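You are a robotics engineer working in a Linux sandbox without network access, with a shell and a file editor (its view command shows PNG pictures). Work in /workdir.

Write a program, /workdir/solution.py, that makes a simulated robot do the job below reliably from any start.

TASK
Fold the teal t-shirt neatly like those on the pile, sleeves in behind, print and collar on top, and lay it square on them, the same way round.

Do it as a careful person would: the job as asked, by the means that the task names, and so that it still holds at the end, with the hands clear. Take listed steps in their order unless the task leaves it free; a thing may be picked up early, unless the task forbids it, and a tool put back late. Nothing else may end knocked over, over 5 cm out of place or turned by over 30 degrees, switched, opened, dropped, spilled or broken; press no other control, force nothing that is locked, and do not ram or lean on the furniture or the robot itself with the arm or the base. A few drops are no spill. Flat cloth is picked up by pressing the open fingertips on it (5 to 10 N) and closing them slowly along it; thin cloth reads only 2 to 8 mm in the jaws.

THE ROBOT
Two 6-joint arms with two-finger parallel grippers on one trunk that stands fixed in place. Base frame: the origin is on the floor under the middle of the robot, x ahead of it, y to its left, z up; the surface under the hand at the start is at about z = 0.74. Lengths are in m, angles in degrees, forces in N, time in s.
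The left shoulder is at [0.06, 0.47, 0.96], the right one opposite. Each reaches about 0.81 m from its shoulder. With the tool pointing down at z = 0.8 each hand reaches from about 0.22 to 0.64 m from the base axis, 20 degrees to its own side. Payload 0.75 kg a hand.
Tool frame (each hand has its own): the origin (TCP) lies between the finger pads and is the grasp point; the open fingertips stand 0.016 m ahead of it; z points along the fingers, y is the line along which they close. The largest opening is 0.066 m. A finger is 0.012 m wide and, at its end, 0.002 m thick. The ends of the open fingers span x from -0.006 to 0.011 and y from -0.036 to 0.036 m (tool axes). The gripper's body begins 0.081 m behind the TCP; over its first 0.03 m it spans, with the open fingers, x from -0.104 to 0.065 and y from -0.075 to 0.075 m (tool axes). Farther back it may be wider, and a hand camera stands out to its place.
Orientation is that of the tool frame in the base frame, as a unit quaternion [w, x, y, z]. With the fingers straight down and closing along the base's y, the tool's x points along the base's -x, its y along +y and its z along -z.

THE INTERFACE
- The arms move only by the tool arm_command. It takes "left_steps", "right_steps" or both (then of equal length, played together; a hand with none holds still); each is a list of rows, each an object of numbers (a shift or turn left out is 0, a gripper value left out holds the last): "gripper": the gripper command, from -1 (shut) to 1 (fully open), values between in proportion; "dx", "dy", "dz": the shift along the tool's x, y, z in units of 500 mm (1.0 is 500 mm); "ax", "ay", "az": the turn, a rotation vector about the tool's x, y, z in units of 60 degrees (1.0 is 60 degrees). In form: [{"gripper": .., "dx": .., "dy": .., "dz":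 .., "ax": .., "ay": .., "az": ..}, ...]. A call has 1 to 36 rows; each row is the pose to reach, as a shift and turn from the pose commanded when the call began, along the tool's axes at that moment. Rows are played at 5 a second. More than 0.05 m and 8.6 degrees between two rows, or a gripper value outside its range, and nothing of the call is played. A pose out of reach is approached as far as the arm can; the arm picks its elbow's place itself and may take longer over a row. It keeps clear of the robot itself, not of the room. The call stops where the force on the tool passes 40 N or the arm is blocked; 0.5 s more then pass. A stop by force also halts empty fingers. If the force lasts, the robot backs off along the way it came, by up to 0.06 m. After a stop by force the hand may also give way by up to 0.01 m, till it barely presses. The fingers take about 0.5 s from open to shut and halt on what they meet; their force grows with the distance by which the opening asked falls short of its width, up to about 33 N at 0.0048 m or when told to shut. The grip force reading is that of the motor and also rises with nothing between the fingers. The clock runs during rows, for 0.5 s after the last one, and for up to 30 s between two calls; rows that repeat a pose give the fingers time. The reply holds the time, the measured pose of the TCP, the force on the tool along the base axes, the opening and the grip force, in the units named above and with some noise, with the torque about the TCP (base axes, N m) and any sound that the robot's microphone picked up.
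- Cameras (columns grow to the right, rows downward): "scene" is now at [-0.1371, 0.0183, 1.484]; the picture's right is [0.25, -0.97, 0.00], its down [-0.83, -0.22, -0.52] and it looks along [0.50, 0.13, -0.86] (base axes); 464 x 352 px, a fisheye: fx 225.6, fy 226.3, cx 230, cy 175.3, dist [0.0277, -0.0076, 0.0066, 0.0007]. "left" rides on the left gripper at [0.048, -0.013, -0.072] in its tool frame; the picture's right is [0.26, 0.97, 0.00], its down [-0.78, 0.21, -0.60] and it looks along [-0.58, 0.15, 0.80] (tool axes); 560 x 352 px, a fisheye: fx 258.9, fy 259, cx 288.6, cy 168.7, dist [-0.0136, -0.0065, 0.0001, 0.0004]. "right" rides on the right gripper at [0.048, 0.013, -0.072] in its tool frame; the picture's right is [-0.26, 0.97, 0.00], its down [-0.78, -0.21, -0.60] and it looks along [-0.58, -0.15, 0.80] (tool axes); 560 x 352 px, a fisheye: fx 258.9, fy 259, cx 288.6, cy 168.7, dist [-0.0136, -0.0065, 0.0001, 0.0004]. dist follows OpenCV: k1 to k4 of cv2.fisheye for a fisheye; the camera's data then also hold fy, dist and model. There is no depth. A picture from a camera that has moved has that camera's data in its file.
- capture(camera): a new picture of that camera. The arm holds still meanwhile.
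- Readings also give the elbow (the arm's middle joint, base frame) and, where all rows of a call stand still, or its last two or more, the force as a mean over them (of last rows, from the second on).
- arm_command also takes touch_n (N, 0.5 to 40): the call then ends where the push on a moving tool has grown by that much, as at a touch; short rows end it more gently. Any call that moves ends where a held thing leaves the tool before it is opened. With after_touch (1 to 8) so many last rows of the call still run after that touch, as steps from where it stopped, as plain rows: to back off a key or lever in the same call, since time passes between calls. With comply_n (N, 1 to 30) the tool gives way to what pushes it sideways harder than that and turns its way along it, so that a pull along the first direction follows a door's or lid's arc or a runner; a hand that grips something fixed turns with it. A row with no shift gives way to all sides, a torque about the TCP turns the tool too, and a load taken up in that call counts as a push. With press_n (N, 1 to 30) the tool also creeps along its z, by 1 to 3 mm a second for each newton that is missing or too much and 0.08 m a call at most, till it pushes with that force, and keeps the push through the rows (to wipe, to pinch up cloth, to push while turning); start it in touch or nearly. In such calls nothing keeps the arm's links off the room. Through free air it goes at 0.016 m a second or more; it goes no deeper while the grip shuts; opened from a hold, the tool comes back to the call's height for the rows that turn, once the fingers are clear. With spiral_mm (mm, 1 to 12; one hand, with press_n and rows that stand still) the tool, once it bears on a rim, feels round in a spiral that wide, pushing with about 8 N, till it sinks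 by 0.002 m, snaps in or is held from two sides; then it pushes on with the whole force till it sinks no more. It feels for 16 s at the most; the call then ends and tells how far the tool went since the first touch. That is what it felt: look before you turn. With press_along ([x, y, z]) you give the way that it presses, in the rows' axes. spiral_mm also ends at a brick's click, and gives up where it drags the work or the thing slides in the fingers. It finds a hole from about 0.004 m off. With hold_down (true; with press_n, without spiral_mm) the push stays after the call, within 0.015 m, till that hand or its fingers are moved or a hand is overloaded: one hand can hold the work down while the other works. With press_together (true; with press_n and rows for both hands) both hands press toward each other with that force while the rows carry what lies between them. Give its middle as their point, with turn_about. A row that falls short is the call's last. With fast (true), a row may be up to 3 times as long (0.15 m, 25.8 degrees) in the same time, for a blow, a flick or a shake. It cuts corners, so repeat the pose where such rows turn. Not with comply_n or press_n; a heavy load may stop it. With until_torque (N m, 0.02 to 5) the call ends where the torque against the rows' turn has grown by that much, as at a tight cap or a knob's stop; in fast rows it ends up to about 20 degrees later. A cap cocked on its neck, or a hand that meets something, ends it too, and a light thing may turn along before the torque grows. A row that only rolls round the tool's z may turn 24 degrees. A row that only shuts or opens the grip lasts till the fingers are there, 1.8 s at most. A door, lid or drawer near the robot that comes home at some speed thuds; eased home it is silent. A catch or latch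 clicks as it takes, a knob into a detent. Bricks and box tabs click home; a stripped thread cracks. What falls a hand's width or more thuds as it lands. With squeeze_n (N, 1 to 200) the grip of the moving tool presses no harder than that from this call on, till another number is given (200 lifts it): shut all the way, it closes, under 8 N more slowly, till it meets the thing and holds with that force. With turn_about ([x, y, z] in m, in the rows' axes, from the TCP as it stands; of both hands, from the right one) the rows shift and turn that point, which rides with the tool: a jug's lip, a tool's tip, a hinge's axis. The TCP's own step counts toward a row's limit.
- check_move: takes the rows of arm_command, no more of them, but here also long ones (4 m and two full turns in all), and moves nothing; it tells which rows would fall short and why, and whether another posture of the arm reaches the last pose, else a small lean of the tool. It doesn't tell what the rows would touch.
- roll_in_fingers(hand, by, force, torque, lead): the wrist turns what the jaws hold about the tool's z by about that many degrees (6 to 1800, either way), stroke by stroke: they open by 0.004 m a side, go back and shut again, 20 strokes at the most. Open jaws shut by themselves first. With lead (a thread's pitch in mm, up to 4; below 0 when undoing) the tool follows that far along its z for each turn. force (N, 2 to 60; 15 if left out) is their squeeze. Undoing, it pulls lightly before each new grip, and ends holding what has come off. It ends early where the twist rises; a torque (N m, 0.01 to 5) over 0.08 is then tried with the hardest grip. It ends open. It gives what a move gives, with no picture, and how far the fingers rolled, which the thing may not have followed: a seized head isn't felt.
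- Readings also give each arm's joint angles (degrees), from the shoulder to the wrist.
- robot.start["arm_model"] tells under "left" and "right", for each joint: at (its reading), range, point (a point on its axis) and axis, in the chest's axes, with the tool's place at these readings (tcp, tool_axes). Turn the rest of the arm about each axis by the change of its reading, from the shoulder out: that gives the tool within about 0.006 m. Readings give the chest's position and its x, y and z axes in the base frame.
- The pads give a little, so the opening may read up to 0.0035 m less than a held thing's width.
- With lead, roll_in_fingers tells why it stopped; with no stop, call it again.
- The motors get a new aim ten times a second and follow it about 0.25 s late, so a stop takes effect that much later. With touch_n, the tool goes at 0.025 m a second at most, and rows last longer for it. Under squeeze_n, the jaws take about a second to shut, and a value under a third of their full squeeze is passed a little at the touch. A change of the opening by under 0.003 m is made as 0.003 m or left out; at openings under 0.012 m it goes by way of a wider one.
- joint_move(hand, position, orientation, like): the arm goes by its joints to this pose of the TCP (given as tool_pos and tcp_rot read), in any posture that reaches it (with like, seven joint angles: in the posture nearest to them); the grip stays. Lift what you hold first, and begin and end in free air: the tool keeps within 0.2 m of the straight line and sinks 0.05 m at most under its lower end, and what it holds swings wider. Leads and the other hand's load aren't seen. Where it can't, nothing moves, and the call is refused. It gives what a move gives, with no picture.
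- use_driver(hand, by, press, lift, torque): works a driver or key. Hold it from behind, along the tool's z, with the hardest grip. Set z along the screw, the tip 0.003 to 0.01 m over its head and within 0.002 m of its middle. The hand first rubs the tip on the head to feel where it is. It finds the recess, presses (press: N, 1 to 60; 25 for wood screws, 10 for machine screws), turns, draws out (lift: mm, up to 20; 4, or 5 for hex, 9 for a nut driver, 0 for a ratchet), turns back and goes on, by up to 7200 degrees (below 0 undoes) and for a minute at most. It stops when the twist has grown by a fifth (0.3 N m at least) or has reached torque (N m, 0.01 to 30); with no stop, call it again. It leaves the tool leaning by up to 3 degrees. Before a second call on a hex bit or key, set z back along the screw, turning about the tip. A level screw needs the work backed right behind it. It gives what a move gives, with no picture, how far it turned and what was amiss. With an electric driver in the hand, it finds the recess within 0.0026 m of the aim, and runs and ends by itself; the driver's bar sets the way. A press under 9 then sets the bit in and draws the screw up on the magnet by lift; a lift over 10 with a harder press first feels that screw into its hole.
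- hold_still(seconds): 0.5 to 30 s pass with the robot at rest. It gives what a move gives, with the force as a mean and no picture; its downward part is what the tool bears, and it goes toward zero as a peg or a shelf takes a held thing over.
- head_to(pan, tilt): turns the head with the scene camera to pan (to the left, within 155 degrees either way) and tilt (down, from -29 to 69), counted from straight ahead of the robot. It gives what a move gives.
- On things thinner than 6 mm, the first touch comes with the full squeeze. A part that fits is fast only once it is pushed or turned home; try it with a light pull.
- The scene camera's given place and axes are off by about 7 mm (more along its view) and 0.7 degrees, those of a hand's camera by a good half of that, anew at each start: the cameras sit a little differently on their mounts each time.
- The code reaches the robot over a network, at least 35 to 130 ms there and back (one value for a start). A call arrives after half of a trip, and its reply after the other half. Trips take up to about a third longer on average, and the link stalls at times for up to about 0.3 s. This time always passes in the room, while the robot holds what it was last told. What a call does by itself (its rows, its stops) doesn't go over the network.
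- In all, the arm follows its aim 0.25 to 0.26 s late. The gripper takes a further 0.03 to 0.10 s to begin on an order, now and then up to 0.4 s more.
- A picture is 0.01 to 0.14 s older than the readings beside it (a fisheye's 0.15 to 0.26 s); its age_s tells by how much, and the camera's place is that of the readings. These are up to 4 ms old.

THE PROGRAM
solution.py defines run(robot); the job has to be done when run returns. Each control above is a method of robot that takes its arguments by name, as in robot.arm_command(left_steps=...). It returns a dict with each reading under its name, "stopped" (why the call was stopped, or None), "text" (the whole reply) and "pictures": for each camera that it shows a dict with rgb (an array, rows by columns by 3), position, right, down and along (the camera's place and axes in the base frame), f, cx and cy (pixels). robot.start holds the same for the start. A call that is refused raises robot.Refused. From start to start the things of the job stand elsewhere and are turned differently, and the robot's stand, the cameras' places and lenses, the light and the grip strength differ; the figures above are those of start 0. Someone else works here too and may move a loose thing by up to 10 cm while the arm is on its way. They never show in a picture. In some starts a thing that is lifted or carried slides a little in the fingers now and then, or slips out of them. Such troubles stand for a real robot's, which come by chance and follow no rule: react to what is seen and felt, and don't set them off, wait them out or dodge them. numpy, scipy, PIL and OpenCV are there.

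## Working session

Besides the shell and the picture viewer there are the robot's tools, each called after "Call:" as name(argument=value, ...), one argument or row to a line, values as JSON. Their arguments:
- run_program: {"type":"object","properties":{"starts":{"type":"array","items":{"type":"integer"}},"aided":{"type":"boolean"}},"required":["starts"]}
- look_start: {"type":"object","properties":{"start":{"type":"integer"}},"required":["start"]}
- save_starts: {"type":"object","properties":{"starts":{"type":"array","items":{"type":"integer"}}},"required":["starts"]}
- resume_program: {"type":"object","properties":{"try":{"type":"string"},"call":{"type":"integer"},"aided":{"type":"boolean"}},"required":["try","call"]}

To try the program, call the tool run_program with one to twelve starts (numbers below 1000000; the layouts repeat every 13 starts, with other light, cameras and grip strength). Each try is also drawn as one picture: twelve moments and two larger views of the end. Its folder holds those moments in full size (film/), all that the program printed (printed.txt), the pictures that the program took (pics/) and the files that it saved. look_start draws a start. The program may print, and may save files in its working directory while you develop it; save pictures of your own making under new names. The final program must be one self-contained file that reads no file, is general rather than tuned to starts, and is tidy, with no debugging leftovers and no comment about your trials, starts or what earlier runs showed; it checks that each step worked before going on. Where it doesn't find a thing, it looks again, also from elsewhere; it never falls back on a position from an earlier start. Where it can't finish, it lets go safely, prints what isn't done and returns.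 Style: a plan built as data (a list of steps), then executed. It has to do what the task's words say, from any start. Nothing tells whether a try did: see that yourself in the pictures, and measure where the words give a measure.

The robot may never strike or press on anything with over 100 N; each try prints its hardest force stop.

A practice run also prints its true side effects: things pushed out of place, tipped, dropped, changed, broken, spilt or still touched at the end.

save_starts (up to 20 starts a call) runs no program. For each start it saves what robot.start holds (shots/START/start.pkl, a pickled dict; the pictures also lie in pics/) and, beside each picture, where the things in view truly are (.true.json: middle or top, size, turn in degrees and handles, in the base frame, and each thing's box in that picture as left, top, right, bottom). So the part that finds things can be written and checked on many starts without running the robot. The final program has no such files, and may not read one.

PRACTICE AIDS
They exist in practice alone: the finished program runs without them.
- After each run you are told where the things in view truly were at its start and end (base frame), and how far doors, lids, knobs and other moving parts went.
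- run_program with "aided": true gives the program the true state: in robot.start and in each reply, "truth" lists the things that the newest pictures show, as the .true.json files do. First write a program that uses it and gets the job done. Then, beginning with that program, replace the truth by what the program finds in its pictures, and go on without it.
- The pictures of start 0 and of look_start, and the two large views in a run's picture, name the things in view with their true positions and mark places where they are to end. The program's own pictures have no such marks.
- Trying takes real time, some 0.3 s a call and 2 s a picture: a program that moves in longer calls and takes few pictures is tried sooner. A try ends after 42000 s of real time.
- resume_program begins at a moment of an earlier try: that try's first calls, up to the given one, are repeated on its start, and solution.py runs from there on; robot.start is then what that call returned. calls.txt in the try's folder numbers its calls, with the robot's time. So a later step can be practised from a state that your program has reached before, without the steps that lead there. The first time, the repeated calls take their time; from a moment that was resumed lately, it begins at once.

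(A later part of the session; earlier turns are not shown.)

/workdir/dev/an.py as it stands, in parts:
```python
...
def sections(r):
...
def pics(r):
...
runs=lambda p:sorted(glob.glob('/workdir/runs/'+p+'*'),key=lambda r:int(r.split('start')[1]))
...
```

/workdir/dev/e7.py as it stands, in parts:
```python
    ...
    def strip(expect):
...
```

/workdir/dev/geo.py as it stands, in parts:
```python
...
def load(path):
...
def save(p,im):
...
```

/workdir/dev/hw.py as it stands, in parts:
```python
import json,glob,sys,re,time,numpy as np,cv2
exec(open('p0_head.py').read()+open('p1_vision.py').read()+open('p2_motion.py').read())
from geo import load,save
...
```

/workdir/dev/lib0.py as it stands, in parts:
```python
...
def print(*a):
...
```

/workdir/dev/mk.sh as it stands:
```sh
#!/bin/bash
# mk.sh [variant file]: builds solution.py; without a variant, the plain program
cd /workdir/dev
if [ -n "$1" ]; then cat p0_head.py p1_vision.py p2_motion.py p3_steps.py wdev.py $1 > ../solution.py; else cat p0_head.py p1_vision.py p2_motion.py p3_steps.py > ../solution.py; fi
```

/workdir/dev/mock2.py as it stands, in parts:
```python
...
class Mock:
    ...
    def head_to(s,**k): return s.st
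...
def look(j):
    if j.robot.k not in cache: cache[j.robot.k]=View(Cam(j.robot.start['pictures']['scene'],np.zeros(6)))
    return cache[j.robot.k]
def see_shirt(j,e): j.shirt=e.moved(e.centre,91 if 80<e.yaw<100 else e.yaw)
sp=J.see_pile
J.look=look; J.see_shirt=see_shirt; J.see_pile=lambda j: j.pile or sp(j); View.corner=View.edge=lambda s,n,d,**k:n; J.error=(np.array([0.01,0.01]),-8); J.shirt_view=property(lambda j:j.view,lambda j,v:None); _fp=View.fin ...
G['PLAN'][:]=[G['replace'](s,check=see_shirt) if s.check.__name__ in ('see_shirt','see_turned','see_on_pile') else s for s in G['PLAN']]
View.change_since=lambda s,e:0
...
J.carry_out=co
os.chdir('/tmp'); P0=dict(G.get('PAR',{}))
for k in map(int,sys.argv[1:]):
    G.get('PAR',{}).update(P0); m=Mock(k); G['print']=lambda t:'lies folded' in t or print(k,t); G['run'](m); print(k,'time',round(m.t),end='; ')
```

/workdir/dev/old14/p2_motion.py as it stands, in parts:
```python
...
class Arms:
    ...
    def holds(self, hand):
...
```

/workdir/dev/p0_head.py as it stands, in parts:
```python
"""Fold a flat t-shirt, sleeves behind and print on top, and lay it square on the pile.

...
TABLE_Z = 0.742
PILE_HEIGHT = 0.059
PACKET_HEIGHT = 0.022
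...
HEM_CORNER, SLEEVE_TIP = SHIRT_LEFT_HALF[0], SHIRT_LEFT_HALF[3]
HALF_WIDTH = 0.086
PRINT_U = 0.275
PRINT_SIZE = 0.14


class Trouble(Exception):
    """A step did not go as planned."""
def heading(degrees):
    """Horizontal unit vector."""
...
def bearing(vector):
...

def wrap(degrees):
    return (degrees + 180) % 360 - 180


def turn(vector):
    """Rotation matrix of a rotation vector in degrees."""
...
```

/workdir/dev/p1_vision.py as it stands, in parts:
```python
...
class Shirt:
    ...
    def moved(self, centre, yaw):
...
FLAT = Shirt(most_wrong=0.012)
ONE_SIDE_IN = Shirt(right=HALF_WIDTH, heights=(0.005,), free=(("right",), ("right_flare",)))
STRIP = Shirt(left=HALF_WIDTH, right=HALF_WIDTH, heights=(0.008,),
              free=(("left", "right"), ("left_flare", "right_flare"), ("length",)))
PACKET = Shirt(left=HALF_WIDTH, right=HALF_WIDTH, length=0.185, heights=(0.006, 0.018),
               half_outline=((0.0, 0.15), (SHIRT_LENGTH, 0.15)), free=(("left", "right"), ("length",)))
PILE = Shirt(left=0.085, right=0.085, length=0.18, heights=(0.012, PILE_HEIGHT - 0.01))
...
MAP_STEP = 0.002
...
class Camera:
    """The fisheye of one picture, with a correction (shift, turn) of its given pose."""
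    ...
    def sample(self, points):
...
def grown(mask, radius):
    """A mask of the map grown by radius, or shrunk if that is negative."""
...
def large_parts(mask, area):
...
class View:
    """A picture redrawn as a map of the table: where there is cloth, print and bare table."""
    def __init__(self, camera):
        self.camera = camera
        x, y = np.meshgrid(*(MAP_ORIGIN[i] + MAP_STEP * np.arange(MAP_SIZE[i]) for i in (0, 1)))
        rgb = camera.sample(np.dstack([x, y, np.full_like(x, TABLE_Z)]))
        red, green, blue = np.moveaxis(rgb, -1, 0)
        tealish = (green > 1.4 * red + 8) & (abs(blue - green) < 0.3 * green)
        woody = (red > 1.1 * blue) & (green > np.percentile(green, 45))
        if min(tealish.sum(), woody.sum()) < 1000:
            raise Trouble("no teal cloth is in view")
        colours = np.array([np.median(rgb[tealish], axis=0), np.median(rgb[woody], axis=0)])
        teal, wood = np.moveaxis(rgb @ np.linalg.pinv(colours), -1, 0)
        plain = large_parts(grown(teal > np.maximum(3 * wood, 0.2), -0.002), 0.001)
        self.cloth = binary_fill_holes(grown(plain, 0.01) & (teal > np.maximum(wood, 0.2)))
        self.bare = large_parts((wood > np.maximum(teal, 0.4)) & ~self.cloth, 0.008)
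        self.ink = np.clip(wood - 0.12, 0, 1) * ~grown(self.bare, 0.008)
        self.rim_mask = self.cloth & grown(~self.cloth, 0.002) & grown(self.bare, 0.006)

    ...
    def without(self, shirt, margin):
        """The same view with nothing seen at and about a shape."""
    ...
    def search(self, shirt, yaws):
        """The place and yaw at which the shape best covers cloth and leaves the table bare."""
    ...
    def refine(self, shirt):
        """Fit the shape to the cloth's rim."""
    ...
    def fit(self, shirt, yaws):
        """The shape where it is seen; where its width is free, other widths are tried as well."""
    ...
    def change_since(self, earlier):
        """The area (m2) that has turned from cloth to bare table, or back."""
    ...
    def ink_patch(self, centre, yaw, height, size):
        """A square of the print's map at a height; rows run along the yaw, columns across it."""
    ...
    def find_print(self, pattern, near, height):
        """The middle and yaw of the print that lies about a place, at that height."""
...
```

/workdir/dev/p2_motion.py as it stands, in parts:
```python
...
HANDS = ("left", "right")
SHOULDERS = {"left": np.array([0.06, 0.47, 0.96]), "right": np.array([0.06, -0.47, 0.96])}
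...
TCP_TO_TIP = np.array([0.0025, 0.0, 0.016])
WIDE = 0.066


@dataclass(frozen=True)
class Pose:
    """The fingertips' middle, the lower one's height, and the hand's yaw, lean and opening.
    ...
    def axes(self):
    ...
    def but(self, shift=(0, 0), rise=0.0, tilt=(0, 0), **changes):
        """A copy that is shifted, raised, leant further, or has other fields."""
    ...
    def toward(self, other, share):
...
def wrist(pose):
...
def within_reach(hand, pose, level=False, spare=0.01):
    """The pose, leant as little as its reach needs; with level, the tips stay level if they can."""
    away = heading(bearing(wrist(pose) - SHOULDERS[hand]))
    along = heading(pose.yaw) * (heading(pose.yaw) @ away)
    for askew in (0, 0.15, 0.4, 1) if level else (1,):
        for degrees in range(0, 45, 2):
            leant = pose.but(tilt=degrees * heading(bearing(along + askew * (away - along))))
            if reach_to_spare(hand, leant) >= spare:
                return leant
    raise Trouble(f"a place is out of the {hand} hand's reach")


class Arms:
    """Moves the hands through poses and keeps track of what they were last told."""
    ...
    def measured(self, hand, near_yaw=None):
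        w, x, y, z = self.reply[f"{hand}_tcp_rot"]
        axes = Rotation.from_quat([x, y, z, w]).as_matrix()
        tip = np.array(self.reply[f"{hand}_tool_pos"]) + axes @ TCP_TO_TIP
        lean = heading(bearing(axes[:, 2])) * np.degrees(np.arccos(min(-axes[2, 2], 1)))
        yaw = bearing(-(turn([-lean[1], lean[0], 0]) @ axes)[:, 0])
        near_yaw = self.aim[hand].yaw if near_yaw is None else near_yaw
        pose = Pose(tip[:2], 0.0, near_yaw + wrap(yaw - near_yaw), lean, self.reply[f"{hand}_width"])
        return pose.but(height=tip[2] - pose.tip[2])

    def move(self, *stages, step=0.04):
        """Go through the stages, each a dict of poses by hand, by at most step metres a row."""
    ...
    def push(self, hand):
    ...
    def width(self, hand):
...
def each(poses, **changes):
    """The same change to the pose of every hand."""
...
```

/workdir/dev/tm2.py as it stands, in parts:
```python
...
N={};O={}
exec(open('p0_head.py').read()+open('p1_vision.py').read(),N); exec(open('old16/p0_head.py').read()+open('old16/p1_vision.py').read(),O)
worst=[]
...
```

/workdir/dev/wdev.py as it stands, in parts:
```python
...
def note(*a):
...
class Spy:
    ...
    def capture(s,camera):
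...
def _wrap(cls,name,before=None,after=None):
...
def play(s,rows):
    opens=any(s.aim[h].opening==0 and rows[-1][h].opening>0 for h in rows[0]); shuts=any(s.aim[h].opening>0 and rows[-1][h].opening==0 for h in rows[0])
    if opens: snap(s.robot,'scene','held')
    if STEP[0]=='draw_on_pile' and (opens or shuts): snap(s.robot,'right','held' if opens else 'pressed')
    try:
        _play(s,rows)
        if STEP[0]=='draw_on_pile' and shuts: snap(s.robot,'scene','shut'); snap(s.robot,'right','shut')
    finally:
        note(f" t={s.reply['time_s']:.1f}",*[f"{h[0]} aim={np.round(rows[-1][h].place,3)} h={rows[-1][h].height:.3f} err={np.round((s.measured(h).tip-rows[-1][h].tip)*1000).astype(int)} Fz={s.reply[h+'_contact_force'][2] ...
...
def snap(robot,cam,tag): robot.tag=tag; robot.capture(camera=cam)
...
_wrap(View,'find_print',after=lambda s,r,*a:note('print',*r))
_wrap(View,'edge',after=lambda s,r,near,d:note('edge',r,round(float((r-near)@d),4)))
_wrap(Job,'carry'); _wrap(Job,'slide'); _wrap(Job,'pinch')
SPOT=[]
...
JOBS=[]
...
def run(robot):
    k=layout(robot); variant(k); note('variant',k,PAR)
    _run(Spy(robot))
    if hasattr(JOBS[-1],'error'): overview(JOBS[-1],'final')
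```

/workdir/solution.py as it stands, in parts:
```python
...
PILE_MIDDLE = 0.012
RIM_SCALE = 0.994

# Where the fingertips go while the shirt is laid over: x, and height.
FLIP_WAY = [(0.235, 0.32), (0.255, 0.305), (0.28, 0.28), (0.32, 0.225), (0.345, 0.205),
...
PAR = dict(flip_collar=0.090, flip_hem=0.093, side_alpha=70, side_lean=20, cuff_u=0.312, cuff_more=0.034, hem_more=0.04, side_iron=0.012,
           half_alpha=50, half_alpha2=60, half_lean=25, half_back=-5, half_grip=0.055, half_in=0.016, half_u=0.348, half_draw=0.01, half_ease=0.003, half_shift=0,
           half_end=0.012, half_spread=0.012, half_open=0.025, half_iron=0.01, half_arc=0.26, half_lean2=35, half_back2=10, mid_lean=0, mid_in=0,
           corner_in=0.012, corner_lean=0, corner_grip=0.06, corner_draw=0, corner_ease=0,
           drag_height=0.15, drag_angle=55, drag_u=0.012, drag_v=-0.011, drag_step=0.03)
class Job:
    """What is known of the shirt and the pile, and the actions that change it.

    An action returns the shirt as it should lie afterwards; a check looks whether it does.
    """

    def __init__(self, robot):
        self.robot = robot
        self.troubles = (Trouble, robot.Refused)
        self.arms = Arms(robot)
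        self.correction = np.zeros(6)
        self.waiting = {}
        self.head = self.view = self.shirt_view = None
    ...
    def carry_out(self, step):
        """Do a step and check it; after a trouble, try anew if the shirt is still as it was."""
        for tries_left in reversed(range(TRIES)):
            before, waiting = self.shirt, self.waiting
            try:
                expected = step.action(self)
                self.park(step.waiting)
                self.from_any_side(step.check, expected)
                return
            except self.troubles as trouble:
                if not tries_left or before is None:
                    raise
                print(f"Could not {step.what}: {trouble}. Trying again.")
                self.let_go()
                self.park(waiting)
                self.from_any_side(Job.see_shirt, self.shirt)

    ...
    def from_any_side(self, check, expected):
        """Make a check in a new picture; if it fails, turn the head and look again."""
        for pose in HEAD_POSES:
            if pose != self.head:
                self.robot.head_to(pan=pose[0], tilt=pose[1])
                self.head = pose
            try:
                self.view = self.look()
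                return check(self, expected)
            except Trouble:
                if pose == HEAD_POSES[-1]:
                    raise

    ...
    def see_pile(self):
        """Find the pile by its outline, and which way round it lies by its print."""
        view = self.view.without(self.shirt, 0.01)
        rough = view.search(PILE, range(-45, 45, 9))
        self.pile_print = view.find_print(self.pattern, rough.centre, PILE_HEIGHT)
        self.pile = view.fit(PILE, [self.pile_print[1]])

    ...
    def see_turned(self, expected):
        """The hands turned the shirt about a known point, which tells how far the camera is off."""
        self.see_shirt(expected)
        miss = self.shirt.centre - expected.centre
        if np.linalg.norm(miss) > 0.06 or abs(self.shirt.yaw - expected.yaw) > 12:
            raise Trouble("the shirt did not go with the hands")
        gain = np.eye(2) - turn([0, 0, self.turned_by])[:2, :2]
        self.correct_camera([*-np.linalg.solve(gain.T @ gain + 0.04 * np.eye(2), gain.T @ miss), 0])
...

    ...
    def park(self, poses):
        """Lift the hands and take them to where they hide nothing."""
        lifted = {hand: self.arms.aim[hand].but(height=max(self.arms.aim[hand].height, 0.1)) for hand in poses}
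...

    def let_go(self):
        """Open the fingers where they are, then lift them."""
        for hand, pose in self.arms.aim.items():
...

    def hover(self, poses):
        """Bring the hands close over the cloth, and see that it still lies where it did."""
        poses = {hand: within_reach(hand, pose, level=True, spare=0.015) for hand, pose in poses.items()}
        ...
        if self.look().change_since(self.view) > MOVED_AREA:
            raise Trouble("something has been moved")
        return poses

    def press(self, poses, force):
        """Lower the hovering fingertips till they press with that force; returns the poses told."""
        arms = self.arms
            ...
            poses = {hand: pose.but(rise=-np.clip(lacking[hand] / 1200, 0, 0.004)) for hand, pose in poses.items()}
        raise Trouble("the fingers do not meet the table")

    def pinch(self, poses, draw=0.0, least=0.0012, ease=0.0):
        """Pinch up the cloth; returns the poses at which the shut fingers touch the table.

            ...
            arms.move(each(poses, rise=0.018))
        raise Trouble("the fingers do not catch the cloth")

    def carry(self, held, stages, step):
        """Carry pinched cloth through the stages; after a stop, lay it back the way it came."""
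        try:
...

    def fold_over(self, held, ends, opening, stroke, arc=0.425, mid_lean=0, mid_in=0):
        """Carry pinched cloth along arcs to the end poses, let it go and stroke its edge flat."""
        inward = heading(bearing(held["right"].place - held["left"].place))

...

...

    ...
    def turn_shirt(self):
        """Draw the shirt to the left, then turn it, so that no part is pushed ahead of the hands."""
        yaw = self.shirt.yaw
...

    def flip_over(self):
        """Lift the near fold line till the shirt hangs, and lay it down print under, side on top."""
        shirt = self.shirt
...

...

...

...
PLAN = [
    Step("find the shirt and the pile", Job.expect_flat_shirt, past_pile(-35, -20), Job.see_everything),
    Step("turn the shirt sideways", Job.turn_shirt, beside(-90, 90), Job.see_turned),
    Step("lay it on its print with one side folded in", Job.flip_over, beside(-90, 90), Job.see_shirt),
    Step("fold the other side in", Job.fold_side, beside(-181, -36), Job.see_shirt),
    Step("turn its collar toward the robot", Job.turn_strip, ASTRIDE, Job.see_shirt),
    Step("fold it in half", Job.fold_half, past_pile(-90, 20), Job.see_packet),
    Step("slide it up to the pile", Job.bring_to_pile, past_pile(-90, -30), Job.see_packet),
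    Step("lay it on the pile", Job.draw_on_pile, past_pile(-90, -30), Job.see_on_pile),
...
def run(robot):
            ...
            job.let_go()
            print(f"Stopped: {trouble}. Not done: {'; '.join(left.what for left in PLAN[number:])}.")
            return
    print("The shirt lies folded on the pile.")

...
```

```bash
cd /workdir/dev; mkdir -p old19; cp p?_*.py wdev.py old19/
cat > p3_steps.py <<'EOF'
# ---------------------------------------------------------------- the job

SIDES = {"left": 1, "right": -1}
HEAD_POSES = ((-10, 52), (-24, 48), (6, 48))
TRIES = 4
MOVED_AREA = 0.0005
STRAY_AREA = 0.003
RIM_SCALE = 0.994


@dataclass(frozen=True)
class Bite:
    """A way to pinch: the opening, how far a hand draws in and eases off as it shuts, the least it holds."""
    opening: float
    draw: float = 0.0
    ease: float = 0.0
    least: float = 0.0012


@dataclass(frozen=True)
class Spot:
    """Where the shirt has to lie, how nearly, and the holds (u, v, the hand's yaw on it) to slide it by."""
    centre: np.ndarray
    yaw: float
    margin: float
    holds: dict
    opening: float = 0.04

    def has(self, shirt):
        return np.linalg.norm(shirt.centre - self.centre) < self.margin and abs(shirt.yaw - self.yaw) < 11


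FLAT_BITE = Bite(0.036, least=0.0022)
EDGE_BITE = Bite(0.04, draw=0.013)
SHOULDER_BITE = Bite(0.055, draw=0.01, ease=0.003, least=0.0022)
CORNER_BITE = Bite(0.055, draw=0.012, ease=0.003)

SIDEWAYS = Spot(np.array([0.46, 0.02]), 91, 0.05, {"left": (0.27, 0.122, -40), "right": (0.10, -0.09, -30)})
LAID_OVER = Spot(np.array([0.505, 0.02]), 90, 0.045, {"left": (0.30, 0.0, -180), "right": (0.07, 0.0, 0)})
COLLAR_NEAR = Spot(np.array([0.435, 0.0]), 180, 0.027, {"left": (0.32, -0.05, -270), "right": (0.10, 0.045, -126)})

# Laying the shirt over: where it is pinched (u, v), and where the fingertips go (x, height).
FLIP_COLLAR, FLIP_HEM = (0.335, 0.087), (0.035, 0.093)
FLIP_WAY = ((0.235, 0.32), (0.255, 0.305), (0.28, 0.28), (0.32, 0.225), (0.345, 0.205),
            (0.43, 0.15), (0.57, 0.025), (0.59, 0.003))

# Folding: how far each hand rolls either way, the arc's height over its span, and where the pinched
# cuff and hem corner go (u, distance from the first fold) or the shoulders (past the hem, aside).
SIDE_ROLL, SIDE_ARC = 70, 0.425
CUFF_GOAL, HEM_GOAL = (0.312, 0.082), (0.023, 0.163)
HALF_ROLL, HALF_ARC = 56, 0.25
SHOULDER_U, SHOULDER_GOAL = 0.348, (-0.012, 0.013)

# Drawing the packet on to the pile: the way's angle to the pile's axis, and the corner's height.
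DRAW_ANGLE, DRAW_HEIGHT = 52, 0.15


class Job:
    """What is known of the shirt and the pile, and the actions that change it.

    An action returns the shirt as it should lie afterwards; a check looks whether it does.
    """

    def __init__(self, robot):
        self.robot = robot
        self.troubles = (Trouble, robot.Refused)
        self.arms = Arms(robot)
        self.correction = np.zeros(6)
        self.waiting = {}
        self.watchful = True
        self.head = self.view = self.shirt_view = None
        self.shirt = self.pile = self.pattern = self.turned_by = None

    def carry_out(self, step):
        """Do a step and check it; after a trouble, try anew if the shirt still has the shape it had."""
        self.watchful = True
        for tries_left in reversed(range(TRIES)):
            waiting = self.waiting
            try:
                if step.spot:
                    self.fetch(step.spot)
                expected = step.action(self)
                self.park(step.waiting)
                self.from_any_side(step.check, expected)
                return
            except self.troubles as trouble:
                if not tries_left or self.pile is None:
                    raise
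                print(f"Could not {step.what}: {trouble}. Trying again.")
                self.let_go()
                self.park(waiting)
                self.from_any_side(Job.see_both, self.shirt)

    def fetch(self, find_spot):
        """Slide the shirt to its spot if it lies elsewhere."""
        for _ in range(2):
            spot = find_spot(self)
            if not spot.has(self.shirt):
                expected = self.slide_to(spot)
                self.park(self.waiting)
                self.from_any_side(Job.see_both, expected)

    # ------------------------------------------------------------ looking

    def look(self):
        return View(Camera(self.robot.capture(camera="scene")["pictures"]["scene"], self.correction))

    def correct_camera(self, shift):
        self.correction[:3] += shift
        self.view = View(Camera(self.view.camera.picture, self.correction))

    def from_any_side(self, check, expected):
        """Make a check in a new picture; if it fails, turn the head and look again."""
        for pose in HEAD_POSES:
            if pose != self.head:
                self.robot.head_to(pan=pose[0], tilt=pose[1])
                self.head = pose
            try:
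                self.view = self.look()
                return check(self, expected)
            except Trouble:
                if pose == HEAD_POSES[-1]:
                    raise

    def see_shirt(self, expected):
        self.shirt_view = self.view.without(self.pile, 0.016)
        self.shirt = self.shirt_view.fit(expected, expected.yaw + np.arange(-32, 33, 8))

    def see_pile(self):
        """Find the pile by its outline, and which way round it lies by its print."""
        view = self.view.without(self.shirt, 0.01)
        rough = view.search(PILE, range(-45, 45, 9))
        _, yaw = view.find_print(self.pattern, rough.centre, PILE_HEIGHT)
        self.pile = view.fit(PILE, [yaw])

    def see_both(self, expected):
        self.see_shirt(expected)
        self.see_pile()

    def see_everything(self, expected):
        """Find the shirt, whose size tells how far the camera's height is off, its print and the pile."""
        view = self.view
        shirt = view.fit(expected, range(-180, 180, 12))
        scale = view.refine(replace(shirt, scale=RIM_SCALE, free=(("scale",),))).scale
        self.correct_camera([0, 0, (view.camera.position[2] - TABLE_Z) * (RIM_SCALE / scale - 1)])
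        shirt = self.shirt = self.view.fit(expected, [shirt.yaw])
        self.pattern = self.view.ink_patch(shirt.at(PRINT_U, 0), shirt.yaw, 0.002, PRINT_SIZE)
        self.see_pile()

    def see_turned(self, expected):
        """The hands turned the shirt about a known point, which tells how far the camera is off."""
        self.see_shirt(expected)
        miss = self.shirt.centre - expected.centre
        if np.linalg.norm(miss) > 0.06 or abs(self.shirt.yaw - expected.yaw) > 12:
            raise Trouble("the shirt did not go with the hands")
        gain = np.eye(2) - turn([0, 0, self.turned_by])[:2, :2]
        self.correct_camera([*-np.linalg.solve(gain.T @ gain + 0.04 * np.eye(2), gain.T @ miss), 0])
        self.see_shirt(expected)

    def print_error(self, view):
        """How far the print on top of the pile lies from where it belongs, and how far it is turned."""
        goal = self.pile.centre + PILE_PRINT * self.pile.up
        centre, yaw = view.find_print(self.pattern, goal, PILE_HEIGHT + PACKET_HEIGHT)
        return centre - goal, wrap(yaw - self.pile.yaw)

    def see_on_pile(self, expected):
        if self.view.without(expected, 0.03).cloth.sum() * MAP_STEP ** 2 > STRAY_AREA:
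            raise Trouble("cloth lies beside the pile")
        shift, angle = self.print_error(self.view)
        if np.linalg.norm(shift) > 0.035 or abs(angle) > 17:
            raise Trouble("the shirt does not lie square on the pile")

    # ------------------------------------------------------------ handling cloth

    def park(self, poses):
        """Lift the hands and take them to where they hide nothing."""
        aims = self.arms.aim
        lifted = {hand: aims[hand].but(height=max(aims[hand].height, 0.1)) for hand in poses}
        self.arms.move(lifted, poses, step=0.048)
        self.waiting = poses

    def let_go(self):
        """Open the fingers where they are, then lift them."""
        for hand, pose in self.arms.aim.items():
            opened = pose.but(opening=max(pose.opening, 0.04))
            lifted = opened.but(height=max(pose.height, 0.15))
            with suppress(*self.troubles):
                self.arms.move({hand: opened}, {hand: opened}, {hand: lifted})

    def hover(self, poses):
        """Bring the hands close over the cloth, and see that it still lies where it did."""
        poses = {hand: within_reach(hand, pose, level=True, spare=0.015) for hand, pose in poses.items()}
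        self.arms.move(each(poses, rise=0.09), each(poses, rise=0.018))
        if self.watchful and self.look().change_since(self.view) > MOVED_AREA:
            self.watchful = False
            raise Trouble("something has been moved")
        return poses

    def press(self, poses, force):
        """Lower the hovering fingertips till they press with that force; returns the poses told."""
        arms = self.arms
        idle = {hand: np.clip(arms.push(hand), 2, 5) for hand in poses}
        poses = {hand: pose.but(np.clip(pose.place - arms.measured(hand).place, -0.008, 0.008), -0.004)
                 for hand, pose in poses.items()}
        for _ in range(8):
            arms.move(poses, step=0.015)
            lacking = {hand: force + idle[hand] - arms.push(hand) for hand in poses}
            if max(lacking.values()) < 1.5:
                return poses
            poses = {hand: pose.but(rise=-np.clip(lacking[hand] / ARM_STIFFNESS, 0, 0.004))
                     for hand, pose in poses.items()}
        raise Trouble("the fingers do not meet the table")

    def pinch(self, poses, bite):
        """Pinch up the cloth; returns the poses at which the shut fingers touch the table."""
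        arms, held, centre = self.arms, {}, self.shirt.centre
        poses = self.hover(each(poses, opening=bite.opening))
        middle = np.mean([pose.place for pose in poses.values()], axis=0) if len(poses) > 1 else centre
        draws = {hand: bite.draw * unit(middle - pose.place) for hand, pose in poses.items()}
        for force in (6.5, 8, 9):
            pressed = self.press(poses, force)
            floors = {hand: arms.measured(hand).height for hand in poses}
            shut = {hand: pose.but(draws[hand], bite.ease, opening=0) for hand, pose in pressed.items()}
            arms.move(shut, step=0.004)
            for hand in shut:
                if arms.width(hand) > bite.least:
                    held[hand] = poses.pop(hand).but(draws[hand], height=floors[hand], opening=0)
            if not poses:
                return held
            arms.move(each(poses, rise=0.004), each(poses, rise=0.04))
            poses = {hand: pose.but(0.006 * unit(centre - pose.place)) for hand, pose in poses.items()}
            arms.move(each(poses, rise=0.018))
        raise Trouble("the fingers do not catch the cloth")

    def carry(self, held, stages):
        """Carry pinched cloth through the stages; after a stop, lay it back the way it came."""
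        try:
            self.arms.move(*stages, step=0.03)
        except Trouble:
            way = [held, *stages]
            gaps = [np.linalg.norm(stage["right"].tip - self.arms.aim["right"].tip) for stage in way]
            self.arms.move(*way[max(np.argmin(gaps) - 1, 0)::-1], step=0.03)
            raise

    def fold_over(self, held, ends, arc, opening):
        """Carry pinched cloth along arcs to the end poses, let it go and stroke its edge flat."""
        heights = {hand: arc * np.linalg.norm(ends[hand].place - pose.place) for hand, pose in held.items()}
        stages = [{hand: pose.toward(ends[hand], (1 - np.cos(angle)) / 2)
                             .but(rise=0.003 + heights[hand] * np.sin(angle)) for hand, pose in held.items()}
                  for angle in np.linspace(0, np.pi, 11)[1:]]
        self.carry(held, stages)
        opened = each(stages[-1], opening=opening)
        stroked = {hand: pose.but(0.011 * heading(pose.yaw + 90 * SIDES[hand])) for hand, pose in opened.items()}
        self.arms.move(opened, stroked, step=0.02)
        self.arms.move(each(stroked, rise=0.06), step=0.02)

    def slide_to(self, spot, by_way_of=()):
        """Press on the shirt and slide it to a spot, by way of other centres and yaws.

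        Two hands part a little as they go, which keeps the cloth between them taut.
        """
        start = last = self.shirt

        def hands_on(shirt, spread, heights):
            poses = {}
            for hand, (u, v, hand_yaw) in spot.holds.items():
                place = shirt.centre + (shirt.at(u, v) - shirt.centre) * (1 + spread)
                pose = Pose(place, heights[hand], shirt.yaw + hand_yaw, opening=spot.opening)
                poses[hand] = within_reach(hand, pose, level=True, spare=0.015)
            return poses

        shirts = []
        for centre, yaw in (*by_way_of, (spot.centre, spot.yaw + TURNING_LAG * (spot.yaw - start.yaw))):
            shift, angle = centre - last.centre, yaw - last.yaw
            count = int(np.ceil(max(abs(angle) / 14, np.linalg.norm(shift) / 0.07, 1)))
            shirts += [start.moved(last.centre + shift * share, last.yaw + angle * share)
                       for share in np.linspace(0, 1, count + 1)[1:]]
            last = shirts[-1]
        pressed = self.press(self.hover(hands_on(start, 0, dict.fromkeys(spot.holds, 0.002))), 4.5)
        heights = {hand: pose.height + 0.002 for hand, pose in pressed.items()}
        stages = [hands_on(shirt, 0.03 + 0.03 * (i + 1) / len(shirts), heights) for i, shirt in enumerate(shirts)]
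        try:
            self.arms.move(*stages)
        finally:
            self.shirt = replace(start, yaw=self.arms.aim["right"].yaw - spot.holds["right"][2])
        self.arms.move(each(stages[-1], height=0.06), step=0.03)
        return last

    def lengthwise_grips(self, collar, hem, lean=0):
        """Both hands at places near collar and hem, closing across the shirt and leaning inward."""
        shirt = self.shirt
        return {"left": Pose(collar, 0, shirt.yaw - 180, -lean * shirt.up),
                "right": Pose(hem, 0, shirt.yaw, lean * shirt.up)}

    # ------------------------------------------------------------ the actions

    def expect_flat_shirt(self):
        return FLAT

    def turn_shirt(self):
        """Draw the shirt to the left, then turn it, so that no part is pushed ahead of the hands."""
        yaw, self.turned_by = self.shirt.yaw, SIDEWAYS.yaw - self.shirt.yaw
        return self.slide_to(SIDEWAYS, [(SIDEWAYS.centre + [-0.01, 0.04], yaw + 0.1 * self.turned_by),
                                        (SIDEWAYS.centre + [0.015, 0.04], yaw + 0.51 * self.turned_by)])

    def flip_over(self):
        """Lift the near fold line till the shirt hangs, and lay it down print under, side on top."""
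        shirt = self.shirt
        held = self.pinch(self.lengthwise_grips(shirt.at(*FLIP_COLLAR), shirt.at(*FLIP_HEM), 24), FLAT_BITE)
        span = np.linalg.norm(held["left"].place - held["right"].place) + 0.004
        middle = (held["left"].place + held["right"].place) / 2

        def at(x, rise):
            return {hand: pose.but(place=np.array([x, middle[1] + SIDES[hand] * span / 2]), rise=rise)
                    for hand, pose in held.items()}

        stages = [each(held, rise=0.03), at(middle[0] - 0.02, 0.17), *(at(x, rise) for x, rise in FLIP_WAY)]
        self.carry(held, stages)
        opened = each(stages[-1], opening=0.05)
        self.arms.move(opened, each(opened, rise=0.06), step=0.03)
        return ONE_SIDE_IN.moved((FLIP_WAY[-1][0] - HALF_WIDTH, shirt.y), 90)

    def fold_side(self):
        """Fold the near side in by its sleeve and hem; the hands roll so that the bites turn over."""
        shirt, view = self.shirt, self.shirt_view
        up, across = shirt.up, shirt.across
        sleeve = view.corner(shirt.at(*SLEEVE_TIP), across + 0.3 * up)
        cuff = view.edge(sleeve + 0.02 * up - 0.035 * across, up) - 0.012 * up
        hem = view.corner(shirt.at(*HEM_CORNER), across - up) + 0.01 * up - 0.018 * across
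        grips = {hand: pose.but(yaw=pose.yaw - SIDES[hand] * SIDE_ROLL)
                 for hand, pose in self.lengthwise_grips(cuff, hem).items()}
        held, ends = self.pinch(grips, EDGE_BITE), {}
        for hand, (u, gap) in zip(HANDS, (CUFF_GOAL, HEM_GOAL)):
            pose, side = held[hand], SIDES[hand]
            ends[hand] = pose.but(place=shirt.at(u, shirt.side(-1, u) + gap),
                                  yaw=pose.yaw + 2 * SIDE_ROLL * side, lean=-20 * side * up)
        self.fold_over(held, ends, SIDE_ARC, 0.035)
        return STRIP.moved(shirt.centre, shirt.yaw)

    def turn_strip(self):
        shirt = self.shirt
        halfway = (shirt.centre + COLLAR_NEAR.centre) / 2 + [0.008, -0.01], (shirt.yaw + COLLAR_NEAR.yaw) / 2
        return self.slide_to(COLLAR_NEAR, [halfway])

    def fold_half(self):
        """Fold the shoulders over to the hem, so low that the sleeves have no room to swing out."""
        shirt, grips, ends = self.shirt, {}, {}
        for hand, side in SIDES.items():
            inward = side * shirt.across
            edge = self.shirt_view.edge(shirt.at(0.33, shirt.side(-side, 0.33)), -inward)
            place = edge + (SHOULDER_U - 0.33) * shirt.up + 0.014 * inward
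            grips[hand] = Pose(place, 0.002, shirt.yaw - 180 - (90 + HALF_ROLL) * side, 26 * inward)
        held = self.pinch(grips, SHOULDER_BITE)
        past_hem, aside = SHOULDER_GOAL
        travel = -(SHOULDER_U - shirt.bottom + past_hem) * shirt.up - aside * shirt.across
        for hand, side in SIDES.items():
            pose, inward = held[hand], side * shirt.across
            ends[hand] = pose.but(travel - 0.012 * inward, 0.012, yaw=pose.yaw + 2 * HALF_ROLL * side,
                                  lean=35 * inward - 10 * shirt.up)
        self.fold_over(held, ends, HALF_ARC, 0.025)
        return replace(PACKET.moved(shirt.at(0.09, 0), shirt.yaw - 180), left=shirt.left, right=shirt.right)

    def spot_by_pile(self):
        """Where the packet's diagonal points at the pile's middle, along the way that it is drawn."""
        pile = self.pile
        centre = pile.centre + PILE_MIDDLE * pile.up + 0.315 * heading(pile.yaw + DRAW_ANGLE - 2)
        return Spot(centre, pile.yaw + DRAW_ANGLE - 44, 0.02, {"right": (self.shirt.bottom + 0.075, 0, 25)}, WIDE)

    def bring_to_pile(self):
        return self.slide_to(self.spot_by_pile())

    def draw_on_pile(self):
        """Scoop up the packet's nearest corner and draw it over the pile, the last bit by sight."""
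        pile, shirt = self.pile, self.shirt
        inward, back = heading(shirt.yaw + 42), heading(pile.yaw + DRAW_ANGLE)
        corner = shirt.at(shirt.bottom, -shirt.right)
        place = self.shirt_view.corner(corner, -inward, beyond=0.008) + 0.008 * inward
        held = self.pinch({"right": Pose(place, 0.003, bearing(inward) - 90, 20 * inward)}, CORNER_BITE)
        pile_corner = pile.centre - 0.071 * pile.up - (shirt.right + 0.011) * pile.across
        goal = pile_corner + ((held["right"].place - corner) @ inward) * heading(pile.yaw + 42)
        short = {"right": Pose(goal + 0.023 * back, PILE_HEIGHT + 0.028, pile.yaw - 45, opening=0)}
        self.carry(held, [each(held, height=0.04), each(held, height=DRAW_HEIGHT),
                          each(short, shift=0.055 * back, height=DRAW_HEIGHT), short])
        lacking = 0.028
        with suppress(Trouble):
            lacking = np.clip(self.print_error(self.look())[0] @ back, 0, 0.05)
        end = each(short, shift=-lacking * back, rise=-0.012)
        self.arms.move(end, step=0.012)
        self.arms.move(each(end, opening=0.03), each(end, opening=0.03, height=0.16))
        return replace(pile, heights=(0.012, PILE_HEIGHT + PACKET_HEIGHT))


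# ---------------------------------------------------------------- the plan

@dataclass(frozen=True)
class Step:
    """An action, where the hands wait after it, the check that it worked, and where it needs the shirt."""
    what: str
    action: Callable
    waiting: dict
    check: Callable
    spot: Callable = None


def beside(left_yaw, right_yaw):
    return {"left": Pose(np.array([0.36, 0.31]), 0.15, left_yaw),
            "right": Pose(np.array([0.40, -0.25]), 0.17, right_yaw)}


def past_pile(left_yaw, right_yaw):
    return {**beside(left_yaw, right_yaw), "right": Pose(np.array([0.33, -0.52]), 0.2, right_yaw)}


ASTRIDE = {hand: Pose(np.array([0.42, 0.2 * side]), 0.12, -90 * side, (0, -25 * side))
           for hand, side in SIDES.items()}

PLAN = [
    Step("find the shirt and the pile", Job.expect_flat_shirt, past_pile(-35, -20), Job.see_everything),
    Step("turn the shirt sideways", Job.turn_shirt, beside(-90, 90), Job.see_turned),
    Step("lay it on its print, one side in", Job.flip_over, beside(-90, 90), Job.see_shirt, lambda _: SIDEWAYS),
    Step("fold the other side in", Job.fold_side, beside(-181, -36), Job.see_shirt, lambda _: LAID_OVER),
    Step("turn its collar toward the robot", Job.turn_strip, ASTRIDE, Job.see_shirt, lambda _: LAID_OVER),
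    Step("fold it in half", Job.fold_half, past_pile(-90, 20), Job.see_both, lambda _: COLLAR_NEAR),
    Step("slide it up to the pile", Job.bring_to_pile, past_pile(-90, -30), Job.see_both),
    Step("lay it square on the pile", Job.draw_on_pile, past_pile(-90, -30), Job.see_on_pile, Job.spot_by_pile),
]


def run(robot):
    job = Job(robot)
    for number, step in enumerate(PLAN):
        try:
            job.carry_out(step)
        except job.troubles as trouble:
            job.let_go()
            print(f"Stopped: {trouble}. Not done: {'; '.join(left.what for left in PLAN[number:])}.")
            return
    print("The shirt lies folded on the pile.")
EOF
python3 - <<'EOF'
p=open('p0_head.py').read()
p=p.replace('''PRINT_SIZE = 0.14
''','''PRINT_SIZE = 0.14
# How far toward the collar, from the centre of the pile's outline, its middle and a shirt's print lie.
PILE_MIDDLE, PILE_PRINT = 0.012, -0.013
''').replace('''def wrap(degrees):''','''def unit(vector):
    return heading(bearing(vector))


def wrap(degrees):''')
open('p0_head.py','w').write(p)
p=open('p2_motion.py').read()
p=p.replace('WIDE = 0.066\n','WIDE = 0.066\nARM_STIFFNESS = 1200\n').replace('heading(bearing(wrist(pose) - SHOULDERS[hand]))','unit(wrist(pose) - SHOULDERS[hand])').replace('heading(bearing(along + askew * (away - along)))','unit(along + askew * (away - along))').replace('heading(bearing(axes[:, 2]))','unit(axes[:, 2])')
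open('p2_motion.py','w').write(p)
p=open('p3_steps.py').read()
p=p.replace('RIM_SCALE = 0.994\n','RIM_SCALE = 0.994\nTURNING_LAG = 0.022\n')
open('p3_steps.py','w').write(p)
EOF
for r in ../runs/01[789]*; do grep -A40 "== flip_over" $r/log.txt | grep -m1 "^DONE" | cut -c6-32 | tr '\n' ' '; sed -n '/== fold_side/,$p' $r/log.txt | grep -m1 "^DONE" | cut -c6-32; done | paste - - | head -20
```

```text
xy=(0.524,0.030) yaw=89.9 l xy=(0.511,0.036) yaw=87.2 l	xy=(0.528,0.028) yaw=87.9 l xy=(0.516,0.004) yaw=90.1 l
xy=(0.514,-0.005) yaw=89.3  xy=(0.518,0.007) yaw=89.2 l	xy=(0.522,0.012) yaw=86.5 l xy=(0.513,0.008) yaw=87.2 l
xy=(0.520,0.015) yaw=90.8 l xy=(0.514,0.017) yaw=89.2 l	xy=(0.523,0.013) yaw=87.2 l xy=(0.513,0.018) yaw=87.0 l
xy=(0.527,0.014) yaw=87.3 l xy=(0.511,0.009) yaw=86.8 l	xy=(0.537,0.025) yaw=88.2 l xy=(0.510,0.016) yaw=89.1 l
xy=(0.527,0.025) yaw=89.4 l xy=(0.517,0.026) yaw=87.8 l	xy=(0.498,0.011) yaw=91.4 l xy=(0.487,0.014) yaw=89.4 l
xy=(0.511,0.025) yaw=89.7 l xy=(0.504,0.024) yaw=89.4 l	xy=(0.524,0.019) yaw=94.1 l xy=(0.509,0.011) yaw=90.8 l
xy=(0.528,0.041) yaw=86.2 l xy=(0.515,0.055) yaw=84.4 l	xy=(0.519,0.017) yaw=89.1 l xy=(0.513,0.035) yaw=87.9 l
xy=(0.513,0.025) yaw=92.1 l xy=(0.510,0.030) yaw=90.3 l	xy=(0.524,0.032) yaw=88.8 l xy=(0.510,0.003) yaw=93.0 l
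xy=(0.525,0.005) yaw=92.9 l xy=(0.521,-0.014) yaw=94.8 	xy=(0.524,0.025) yaw=85.6 l xy=(0.514,0.009) yaw=88.4 l
xy=(0.534,0.021) yaw=91.9 l xy=(0.519,0.032) yaw=89.8 l	xy=(0.525,0.017) yaw=88.5 l xy=(0.514,0.024) yaw=85.8 l
xy=(0.535,0.022) yaw=90.3 l xy=(0.526,0.030) yaw=91.7 l	xy=(0.519,0.022) yaw=91.6 l xy=(0.505,0.031) yaw=89.4 l
xy=(0.516,0.011) yaw=88.0 l xy=(0.506,0.012) yaw=87.2 l	xy=(0.508,0.015) yaw=93.6 l xy=(0.505,0.024) yaw=92.7 l
xy=(0.519,0.023) yaw=87.9 l xy=(0.510,0.018) yaw=87.3 l	xy=(0.520,0.015) yaw=87.6 l xy=(0.510,0.010) yaw=86.1 l
xy=(0.517,0.031) yaw=91.8 l xy=(0.499,0.023) yaw=88.8 l	xy=(0.531,0.029) yaw=87.5 l xy=(0.503,0.022) yaw=87.9 l
xy=(0.524,0.002) yaw=93.2 l xy=(0.508,-0.001) yaw=89.0 	xy=(0.525,0.016) yaw=89.8 l xy=(0.509,0.020) yaw=86.9 l
xy=(0.521,-0.001) yaw=91.2  xy=(0.515,0.001) yaw=91.8 l	xy=(0.541,0.016) yaw=88.4 l xy=(0.513,0.008) yaw=87.0 l
xy=(0.516,0.006) yaw=90.3 l xy=(0.503,0.006) yaw=91.2 l	xy=(0.505,0.014) yaw=92.3 l xy=(0.493,0.008) yaw=90.9 l
xy=(0.508,0.002) yaw=89.5 l xy=(0.501,-0.000) yaw=87.1 	xy=(0.512,-0.007) yaw=92.6  xy=(0.511,-0.003) yaw=91.6 
```

```bash
cd /workdir/dev; python3 - <<'EOF'
p=open('p3_steps.py').read()
p=p.replace('LAID_OVER = Spot(np.array([0.505, 0.02]), 90, 0.045,','LAID_OVER = Spot(np.array([0.515, 0.017]), 90, 0.05,')
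p=p.replace('''                self.from_any_side(Job.see_both, self.shirt)''','''                self.from_any_side(Job.see_again, self.shirt)''').replace('''                self.from_any_side(Job.see_both, expected)''','''                self.from_any_side(Job.see_again, expected)''')
p=p.replace('''    def see_everything(''','''    def see_again(self, expected):
        """Find the shirt anew, and the pile too unless an arm hides it."""
        self.see_shirt(expected)
        with suppress(Trouble):
            self.see_pile()

    def see_everything(''')
open('p3_steps.py','w').write(p)
p=open('p0_head.py').read().replace('0.012, -0.013','0.012, -0.005'); open('p0_head.py','w').write(p)
p=open('wdev.py').read()
p=p.replace("_wrap(Job,'slide')","_wrap(Job,'slide_to')").replace("note('variant',k,PAR)","note('variant',k)").replace("if hasattr(JOBS[-1],'error'):","if STEP[0]=='draw_on_pile':")
p=p.replace("""        if STEP[0]=='draw_on_pile' and shuts: snap(s.robot,'scene','shut'); snap(s.robot,'right','shut')
""","").replace("""    if STEP[0]=='draw_on_pile' and (opens or shuts): snap(s.robot,'right','held' if opens else 'pressed')
""","")
p=p.replace("_wrap(View,'edge'","_wrap(Job,'print_error',after=lambda s,r,v:note('perr',*r))\n_wrap(View,'edge'")
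open('wdev.py','w').write(p)
p=open('mock2.py').read()
p=p.replace("('see_shirt','see_turned','see_on_pile')","('see_shirt','see_turned','see_on_pile')").replace("j.shirt=e.moved(e.centre,91 if 80<e.yaw<100 else e.yaw)","j.shirt=e.moved(e.centre,91 if 80<e.yaw<100 else e.yaw)")
p=p.replace("    G.get('PAR',{}).update(P0); m=Mock(k)","    G.update(P0); m=Mock(k)").replace("P0=dict(G.get('PAR',{}))","P0={k:v for k,v in G.items() if k.isupper() and k not in('JOBS','SPOT','STEP')}")
open('mock2.py','w').write(p)
EOF
cat > v20.py <<'EOF'
SHIFT={}
def _displace(name):
    f=getattr(Job,name)
    def g(job):
        e=f(job)
        if name in SHIFT:
            d=SHIFT.pop(name); job.park(beside(-90,90) if name!='turn_strip' else ASTRIDE); job.from_any_side(Job.see_shirt,e)
            sp={'flip_over':LAID_OVER,'turn_strip':COLLAR_NEAR}[name]; e=job.slide_to(replace(sp,centre=sp.centre+d[:2],yaw=sp.yaw+d[2]))
        return e
    g.__name__=name
    PLAN[:]=[replace(s,action=g) if s.action.__name__==name else s for s in PLAN]
_displace('flip_over'); _displace('turn_strip')
def variant(k):
    k=min(k,8) if k<10 else k-1
    globals().update([dict(),dict(HALF_ARC=0.22,SHOULDER_GOAL=(-0.002,0.013)),dict(DRAW_HEIGHT=0.135)][k%3])
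    SHIFT.clear(); SHIFT.update({4:{'flip_over':(-0.06,0.05,10)},7:{'turn_strip':(0.03,-0.06,-10)}}.get(k,{}))
EOF
./mk.sh v20.py; cd /workdir; python3 dev/mock2.py 0 1 2 3 4 5 6 7 8 10 11 12 | sort -u | cut -c1-170 | grep -v ' 6[89]\., ' | head -30
cat > dev/tfin.py <<'EOF'
import sys,re,json
from an import *
G={'__name__':'x'}; exec(''.join(open(f'/workdir/dev/{n}.py').read() for n in ('p0_head','p1_vision','p2_motion','p3_steps')),G)
from geo import load
for r in [r for p in sys.argv[1:] for r in runs(p)]:
    S=sections(r)
    if 'DONE' not in S.get('draw_on_pile',''): continue
    m=re.findall(r'pile xy=\((\S+),(\S+)\) yaw=(\S+) .* cor \[\s*(\S+)\s+(\S+?)\s*\] dz (\S+)',S['draw_on_pile'])[-1]; m=list(map(float,m))
    v=G['View'](G['Camera'](load(pics(r)[-1][1]),np.array([*m[3:],0,0,0])))
    pile=G['replace'](G['PILE'].moved(m[:2],m[2]),heights=(0.012,0.081))
    print(r.split('start')[1],round(v.without(pile,0.03).cloth.sum()*4e-6,4),end='; ')
EOF
cd dev; python3 tfin.py 016 017 018 019
```

```text
11 time 112; 12 time 112; 
91 0.0001; 92 0.0; 93 0.0; 95 0.0; 96 0.0; 97 0.0; 98 0.0004; 99 0.0; 102 0.0; 103 0.0147; 104 0.0004; 105 0.0012; 106 0.0; 107 0.0; 108 0.0005; 109 0.0001; 110 0.0; 111 0.0; 112 0.0001; 114 0.0; 115 0.0018; 116 0.0199; 117 0.0; 119 0.0001; 121 0.0; 122 0.0; 123 0.0; 125 0.0; 127 0.0; 128 0.0; 129 0.021; 130 0.0; 131 0.0; 132 0.0; 133 0.0; 134 0.0; 135 0.0; 136 0.0; 137 0.0; 138 0.0; 140 0.0; 141 0.0; 142 0.0148; 
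```

```bash
cd /workdir/dev; cat > tfin2.py <<'EOF'
import sys,re,json,cv2
from an import *
G={'__name__':'x'}; exec(''.join(open(f'/workdir/dev/{n}.py').read() for n in ('p0_head','p1_vision','p2_motion','p3_steps')),G)
from geo import load,save
ims=[]
for r in sys.argv[1:]:
    r=glob.glob('/workdir/runs/*_start'+r)[-1]; S=sections(r)
    m=re.findall(r'pile xy=\((\S+),(\S+)\) yaw=(\S+) .* cor \[\s*(\S+)\s+(\S+?)\s*\] dz (\S+)',S['draw_on_pile'])[-1]; m=list(map(float,m))
    cam=G['Camera'](load(pics(r)[-1][1]),np.array([*m[3:],0,0,0])); v=G['View'](cam)
    x,y=np.meshgrid(*(G['MAP_ORIGIN'][i]+0.002*np.arange(G['MAP_SIZE'][i]) for i in (0,1))); rgb=np.clip(cam.sample(np.dstack([x,y,x*0+0.742])),0,255).astype(np.uint8)
    o=rgb.copy(); o[v.cloth]=(255,0,255); ims.append(np.vstack([np.rot90(a.transpose(1,0,2),2) for a in (rgb,o)])[::2,::2])
save('t.png',np.hstack(ims))
EOF
python3 tfin2.py 116 129 142 141
```

```text
(no output)
```

View /workdir/dev/t.png

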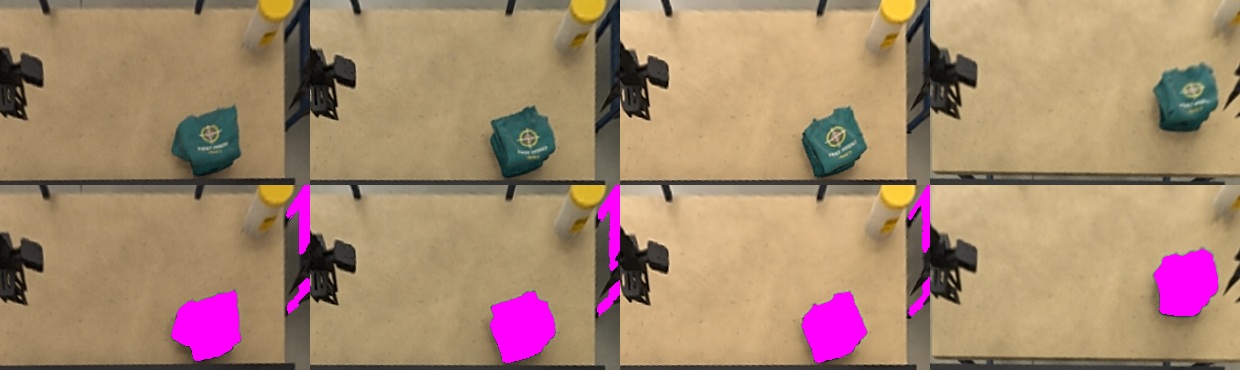

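```bash
cd /workdir/dev; cp p1_vision.py /tmp/p1_old.py; python3 - <<'EOF'
p=open('p1_vision.py').read()
p=p.replace('''        plain = large_parts(grown(teal > np.maximum(3 * wood, 0.2), -0.002), 0.001)
''','''        bluish = blue * colours[0, 1] > 1.3 * green * colours[0, 2]
        plain = large_parts(grown((teal > np.maximum(3 * wood, 0.2)) & ~bluish, -0.002), 0.001)
''')
open('p1_vision.py','w').write(p)
EOF
cat > tmask.py <<'EOF'
import sys,re,json,cv2
from an import *
from geo import load
A={'__name__':'x'}; exec(open('p0_head.py').read()+open('/tmp/p1_old.py').read(),A)
B={'__name__':'x'}; exec(open('p0_head.py').read()+open('p1_vision.py').read(),B)
for r in [r for p in sys.argv[1:] for r in runs(p)]:
    out=[]
    for (step,tag),f in pics(r):
        if tag!='look' or step not in('expect_flat_shirt','fold_side','draw_on_pile'): continue
        c=load(f); a,b=(G['View'](G['Camera'](c,np.zeros(6))).cloth for G in (A,B))
        inner=np.zeros_like(a); inner[70:]=1
        out.append(f"{((a^b)&inner).sum()}/{(b&~inner).sum()}")
    print(r.split('start')[1],*out,end=' | ')
EOF
python3 tmask.py 017 018 019; echo; python3 tfin.py 016 017 018 019
```

```text
104 0/0 0/0 0/0 0/0 | 105 0/0 0/0 0/0 0/0 | 106 0/0 0/0 0/0 0/0 | 107 0/293 0/335 0/356 0/42 0/1228 | 108 0/0 0/0 0/274 0/429 | 109 0/0 0/0 0/0 0/0 | 110 0/0 0/0 0/219 0/458 | 111 0/0 0/0 0/0 0/0 | 112 0/0 0/0 0/0 0/0 | 114 0/0 0/0 0/0 0/0 | 115 0/1081 0/1104 0/1718 0/1999 | 116 0/0 0/2319 0/0 0/0 | 117 0/0 0/0 0/0 0/0 | 118 0/0 0/0 | 119 0/0 0/0 0/0 0/0 | 120 0/583 0/615 | 121 0/0 0/0 0/0 0/0 | 122 0/0 0/0 0/0 0/0 | 123 0/0 0/0 0/0 0/92 | 124 0/0 0/0 | 125 0/0 0/0 0/0 0/0 | 127 0/0 0/0 0/0 0/0 | 128 0/1240 0/1278 0/2009 0/2242 | 129 0/0 0/0 0/0 0/0 | 130 0/0 0/0 0/0 0/0 | 131 0/0 0/0 0/0 0/0 | 132 0/0 0/0 0/0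 0/0 | 133 0/330 0/338 0/452 0/2031 | 134 0/0 0/0 0/270 0/897 | 135 0/0 0/0 0/0 0/0 | 136 0/0 0/0 0/6 0/282 | 137 0/0 0/0 0/0 0/477 | 138 0/0 0/0 0/0 0/0 | 140 0/0 0/0 0/0 0/0 | 141 0/261 0/291 0/198 0/1405 | 142 0/1288 0/2413 0/1482 0/1190 | 
91 0.0001; 92 0.0; 93 0.0; 95 0.0; 96 0.0; 97 0.0; 98 0.0004; 99 0.0; 102 0.0; 103 0.0029; 104 0.0004; 105 0.0012; 106 0.0; 107 0.0; 108 0.0005; 109 0.0001; 110 0.0; 111 0.0; 112 0.0001; 114 0.0; 115 0.0018; 116 0.001; 117 0.0; 119 0.0001; 121 0.0; 122 0.0; 123 0.0; 125 0.0; 127 0.0; 128 0.0; 129 0.0; 130 0.0; 131 0.0; 132 0.0; 133 0.0; 134 0.0; 135 0.0; 136 0.0; 137 0.0; 138 0.0; 140 0.0; 141 0.0; 142 0.0; 
```

```bash
cd /workdir/dev; ./mk.sh v20.py; python3 -m pyflakes ../solution.py 2>&1 | head
```

```text
python3.13: No module named pyflakes
```

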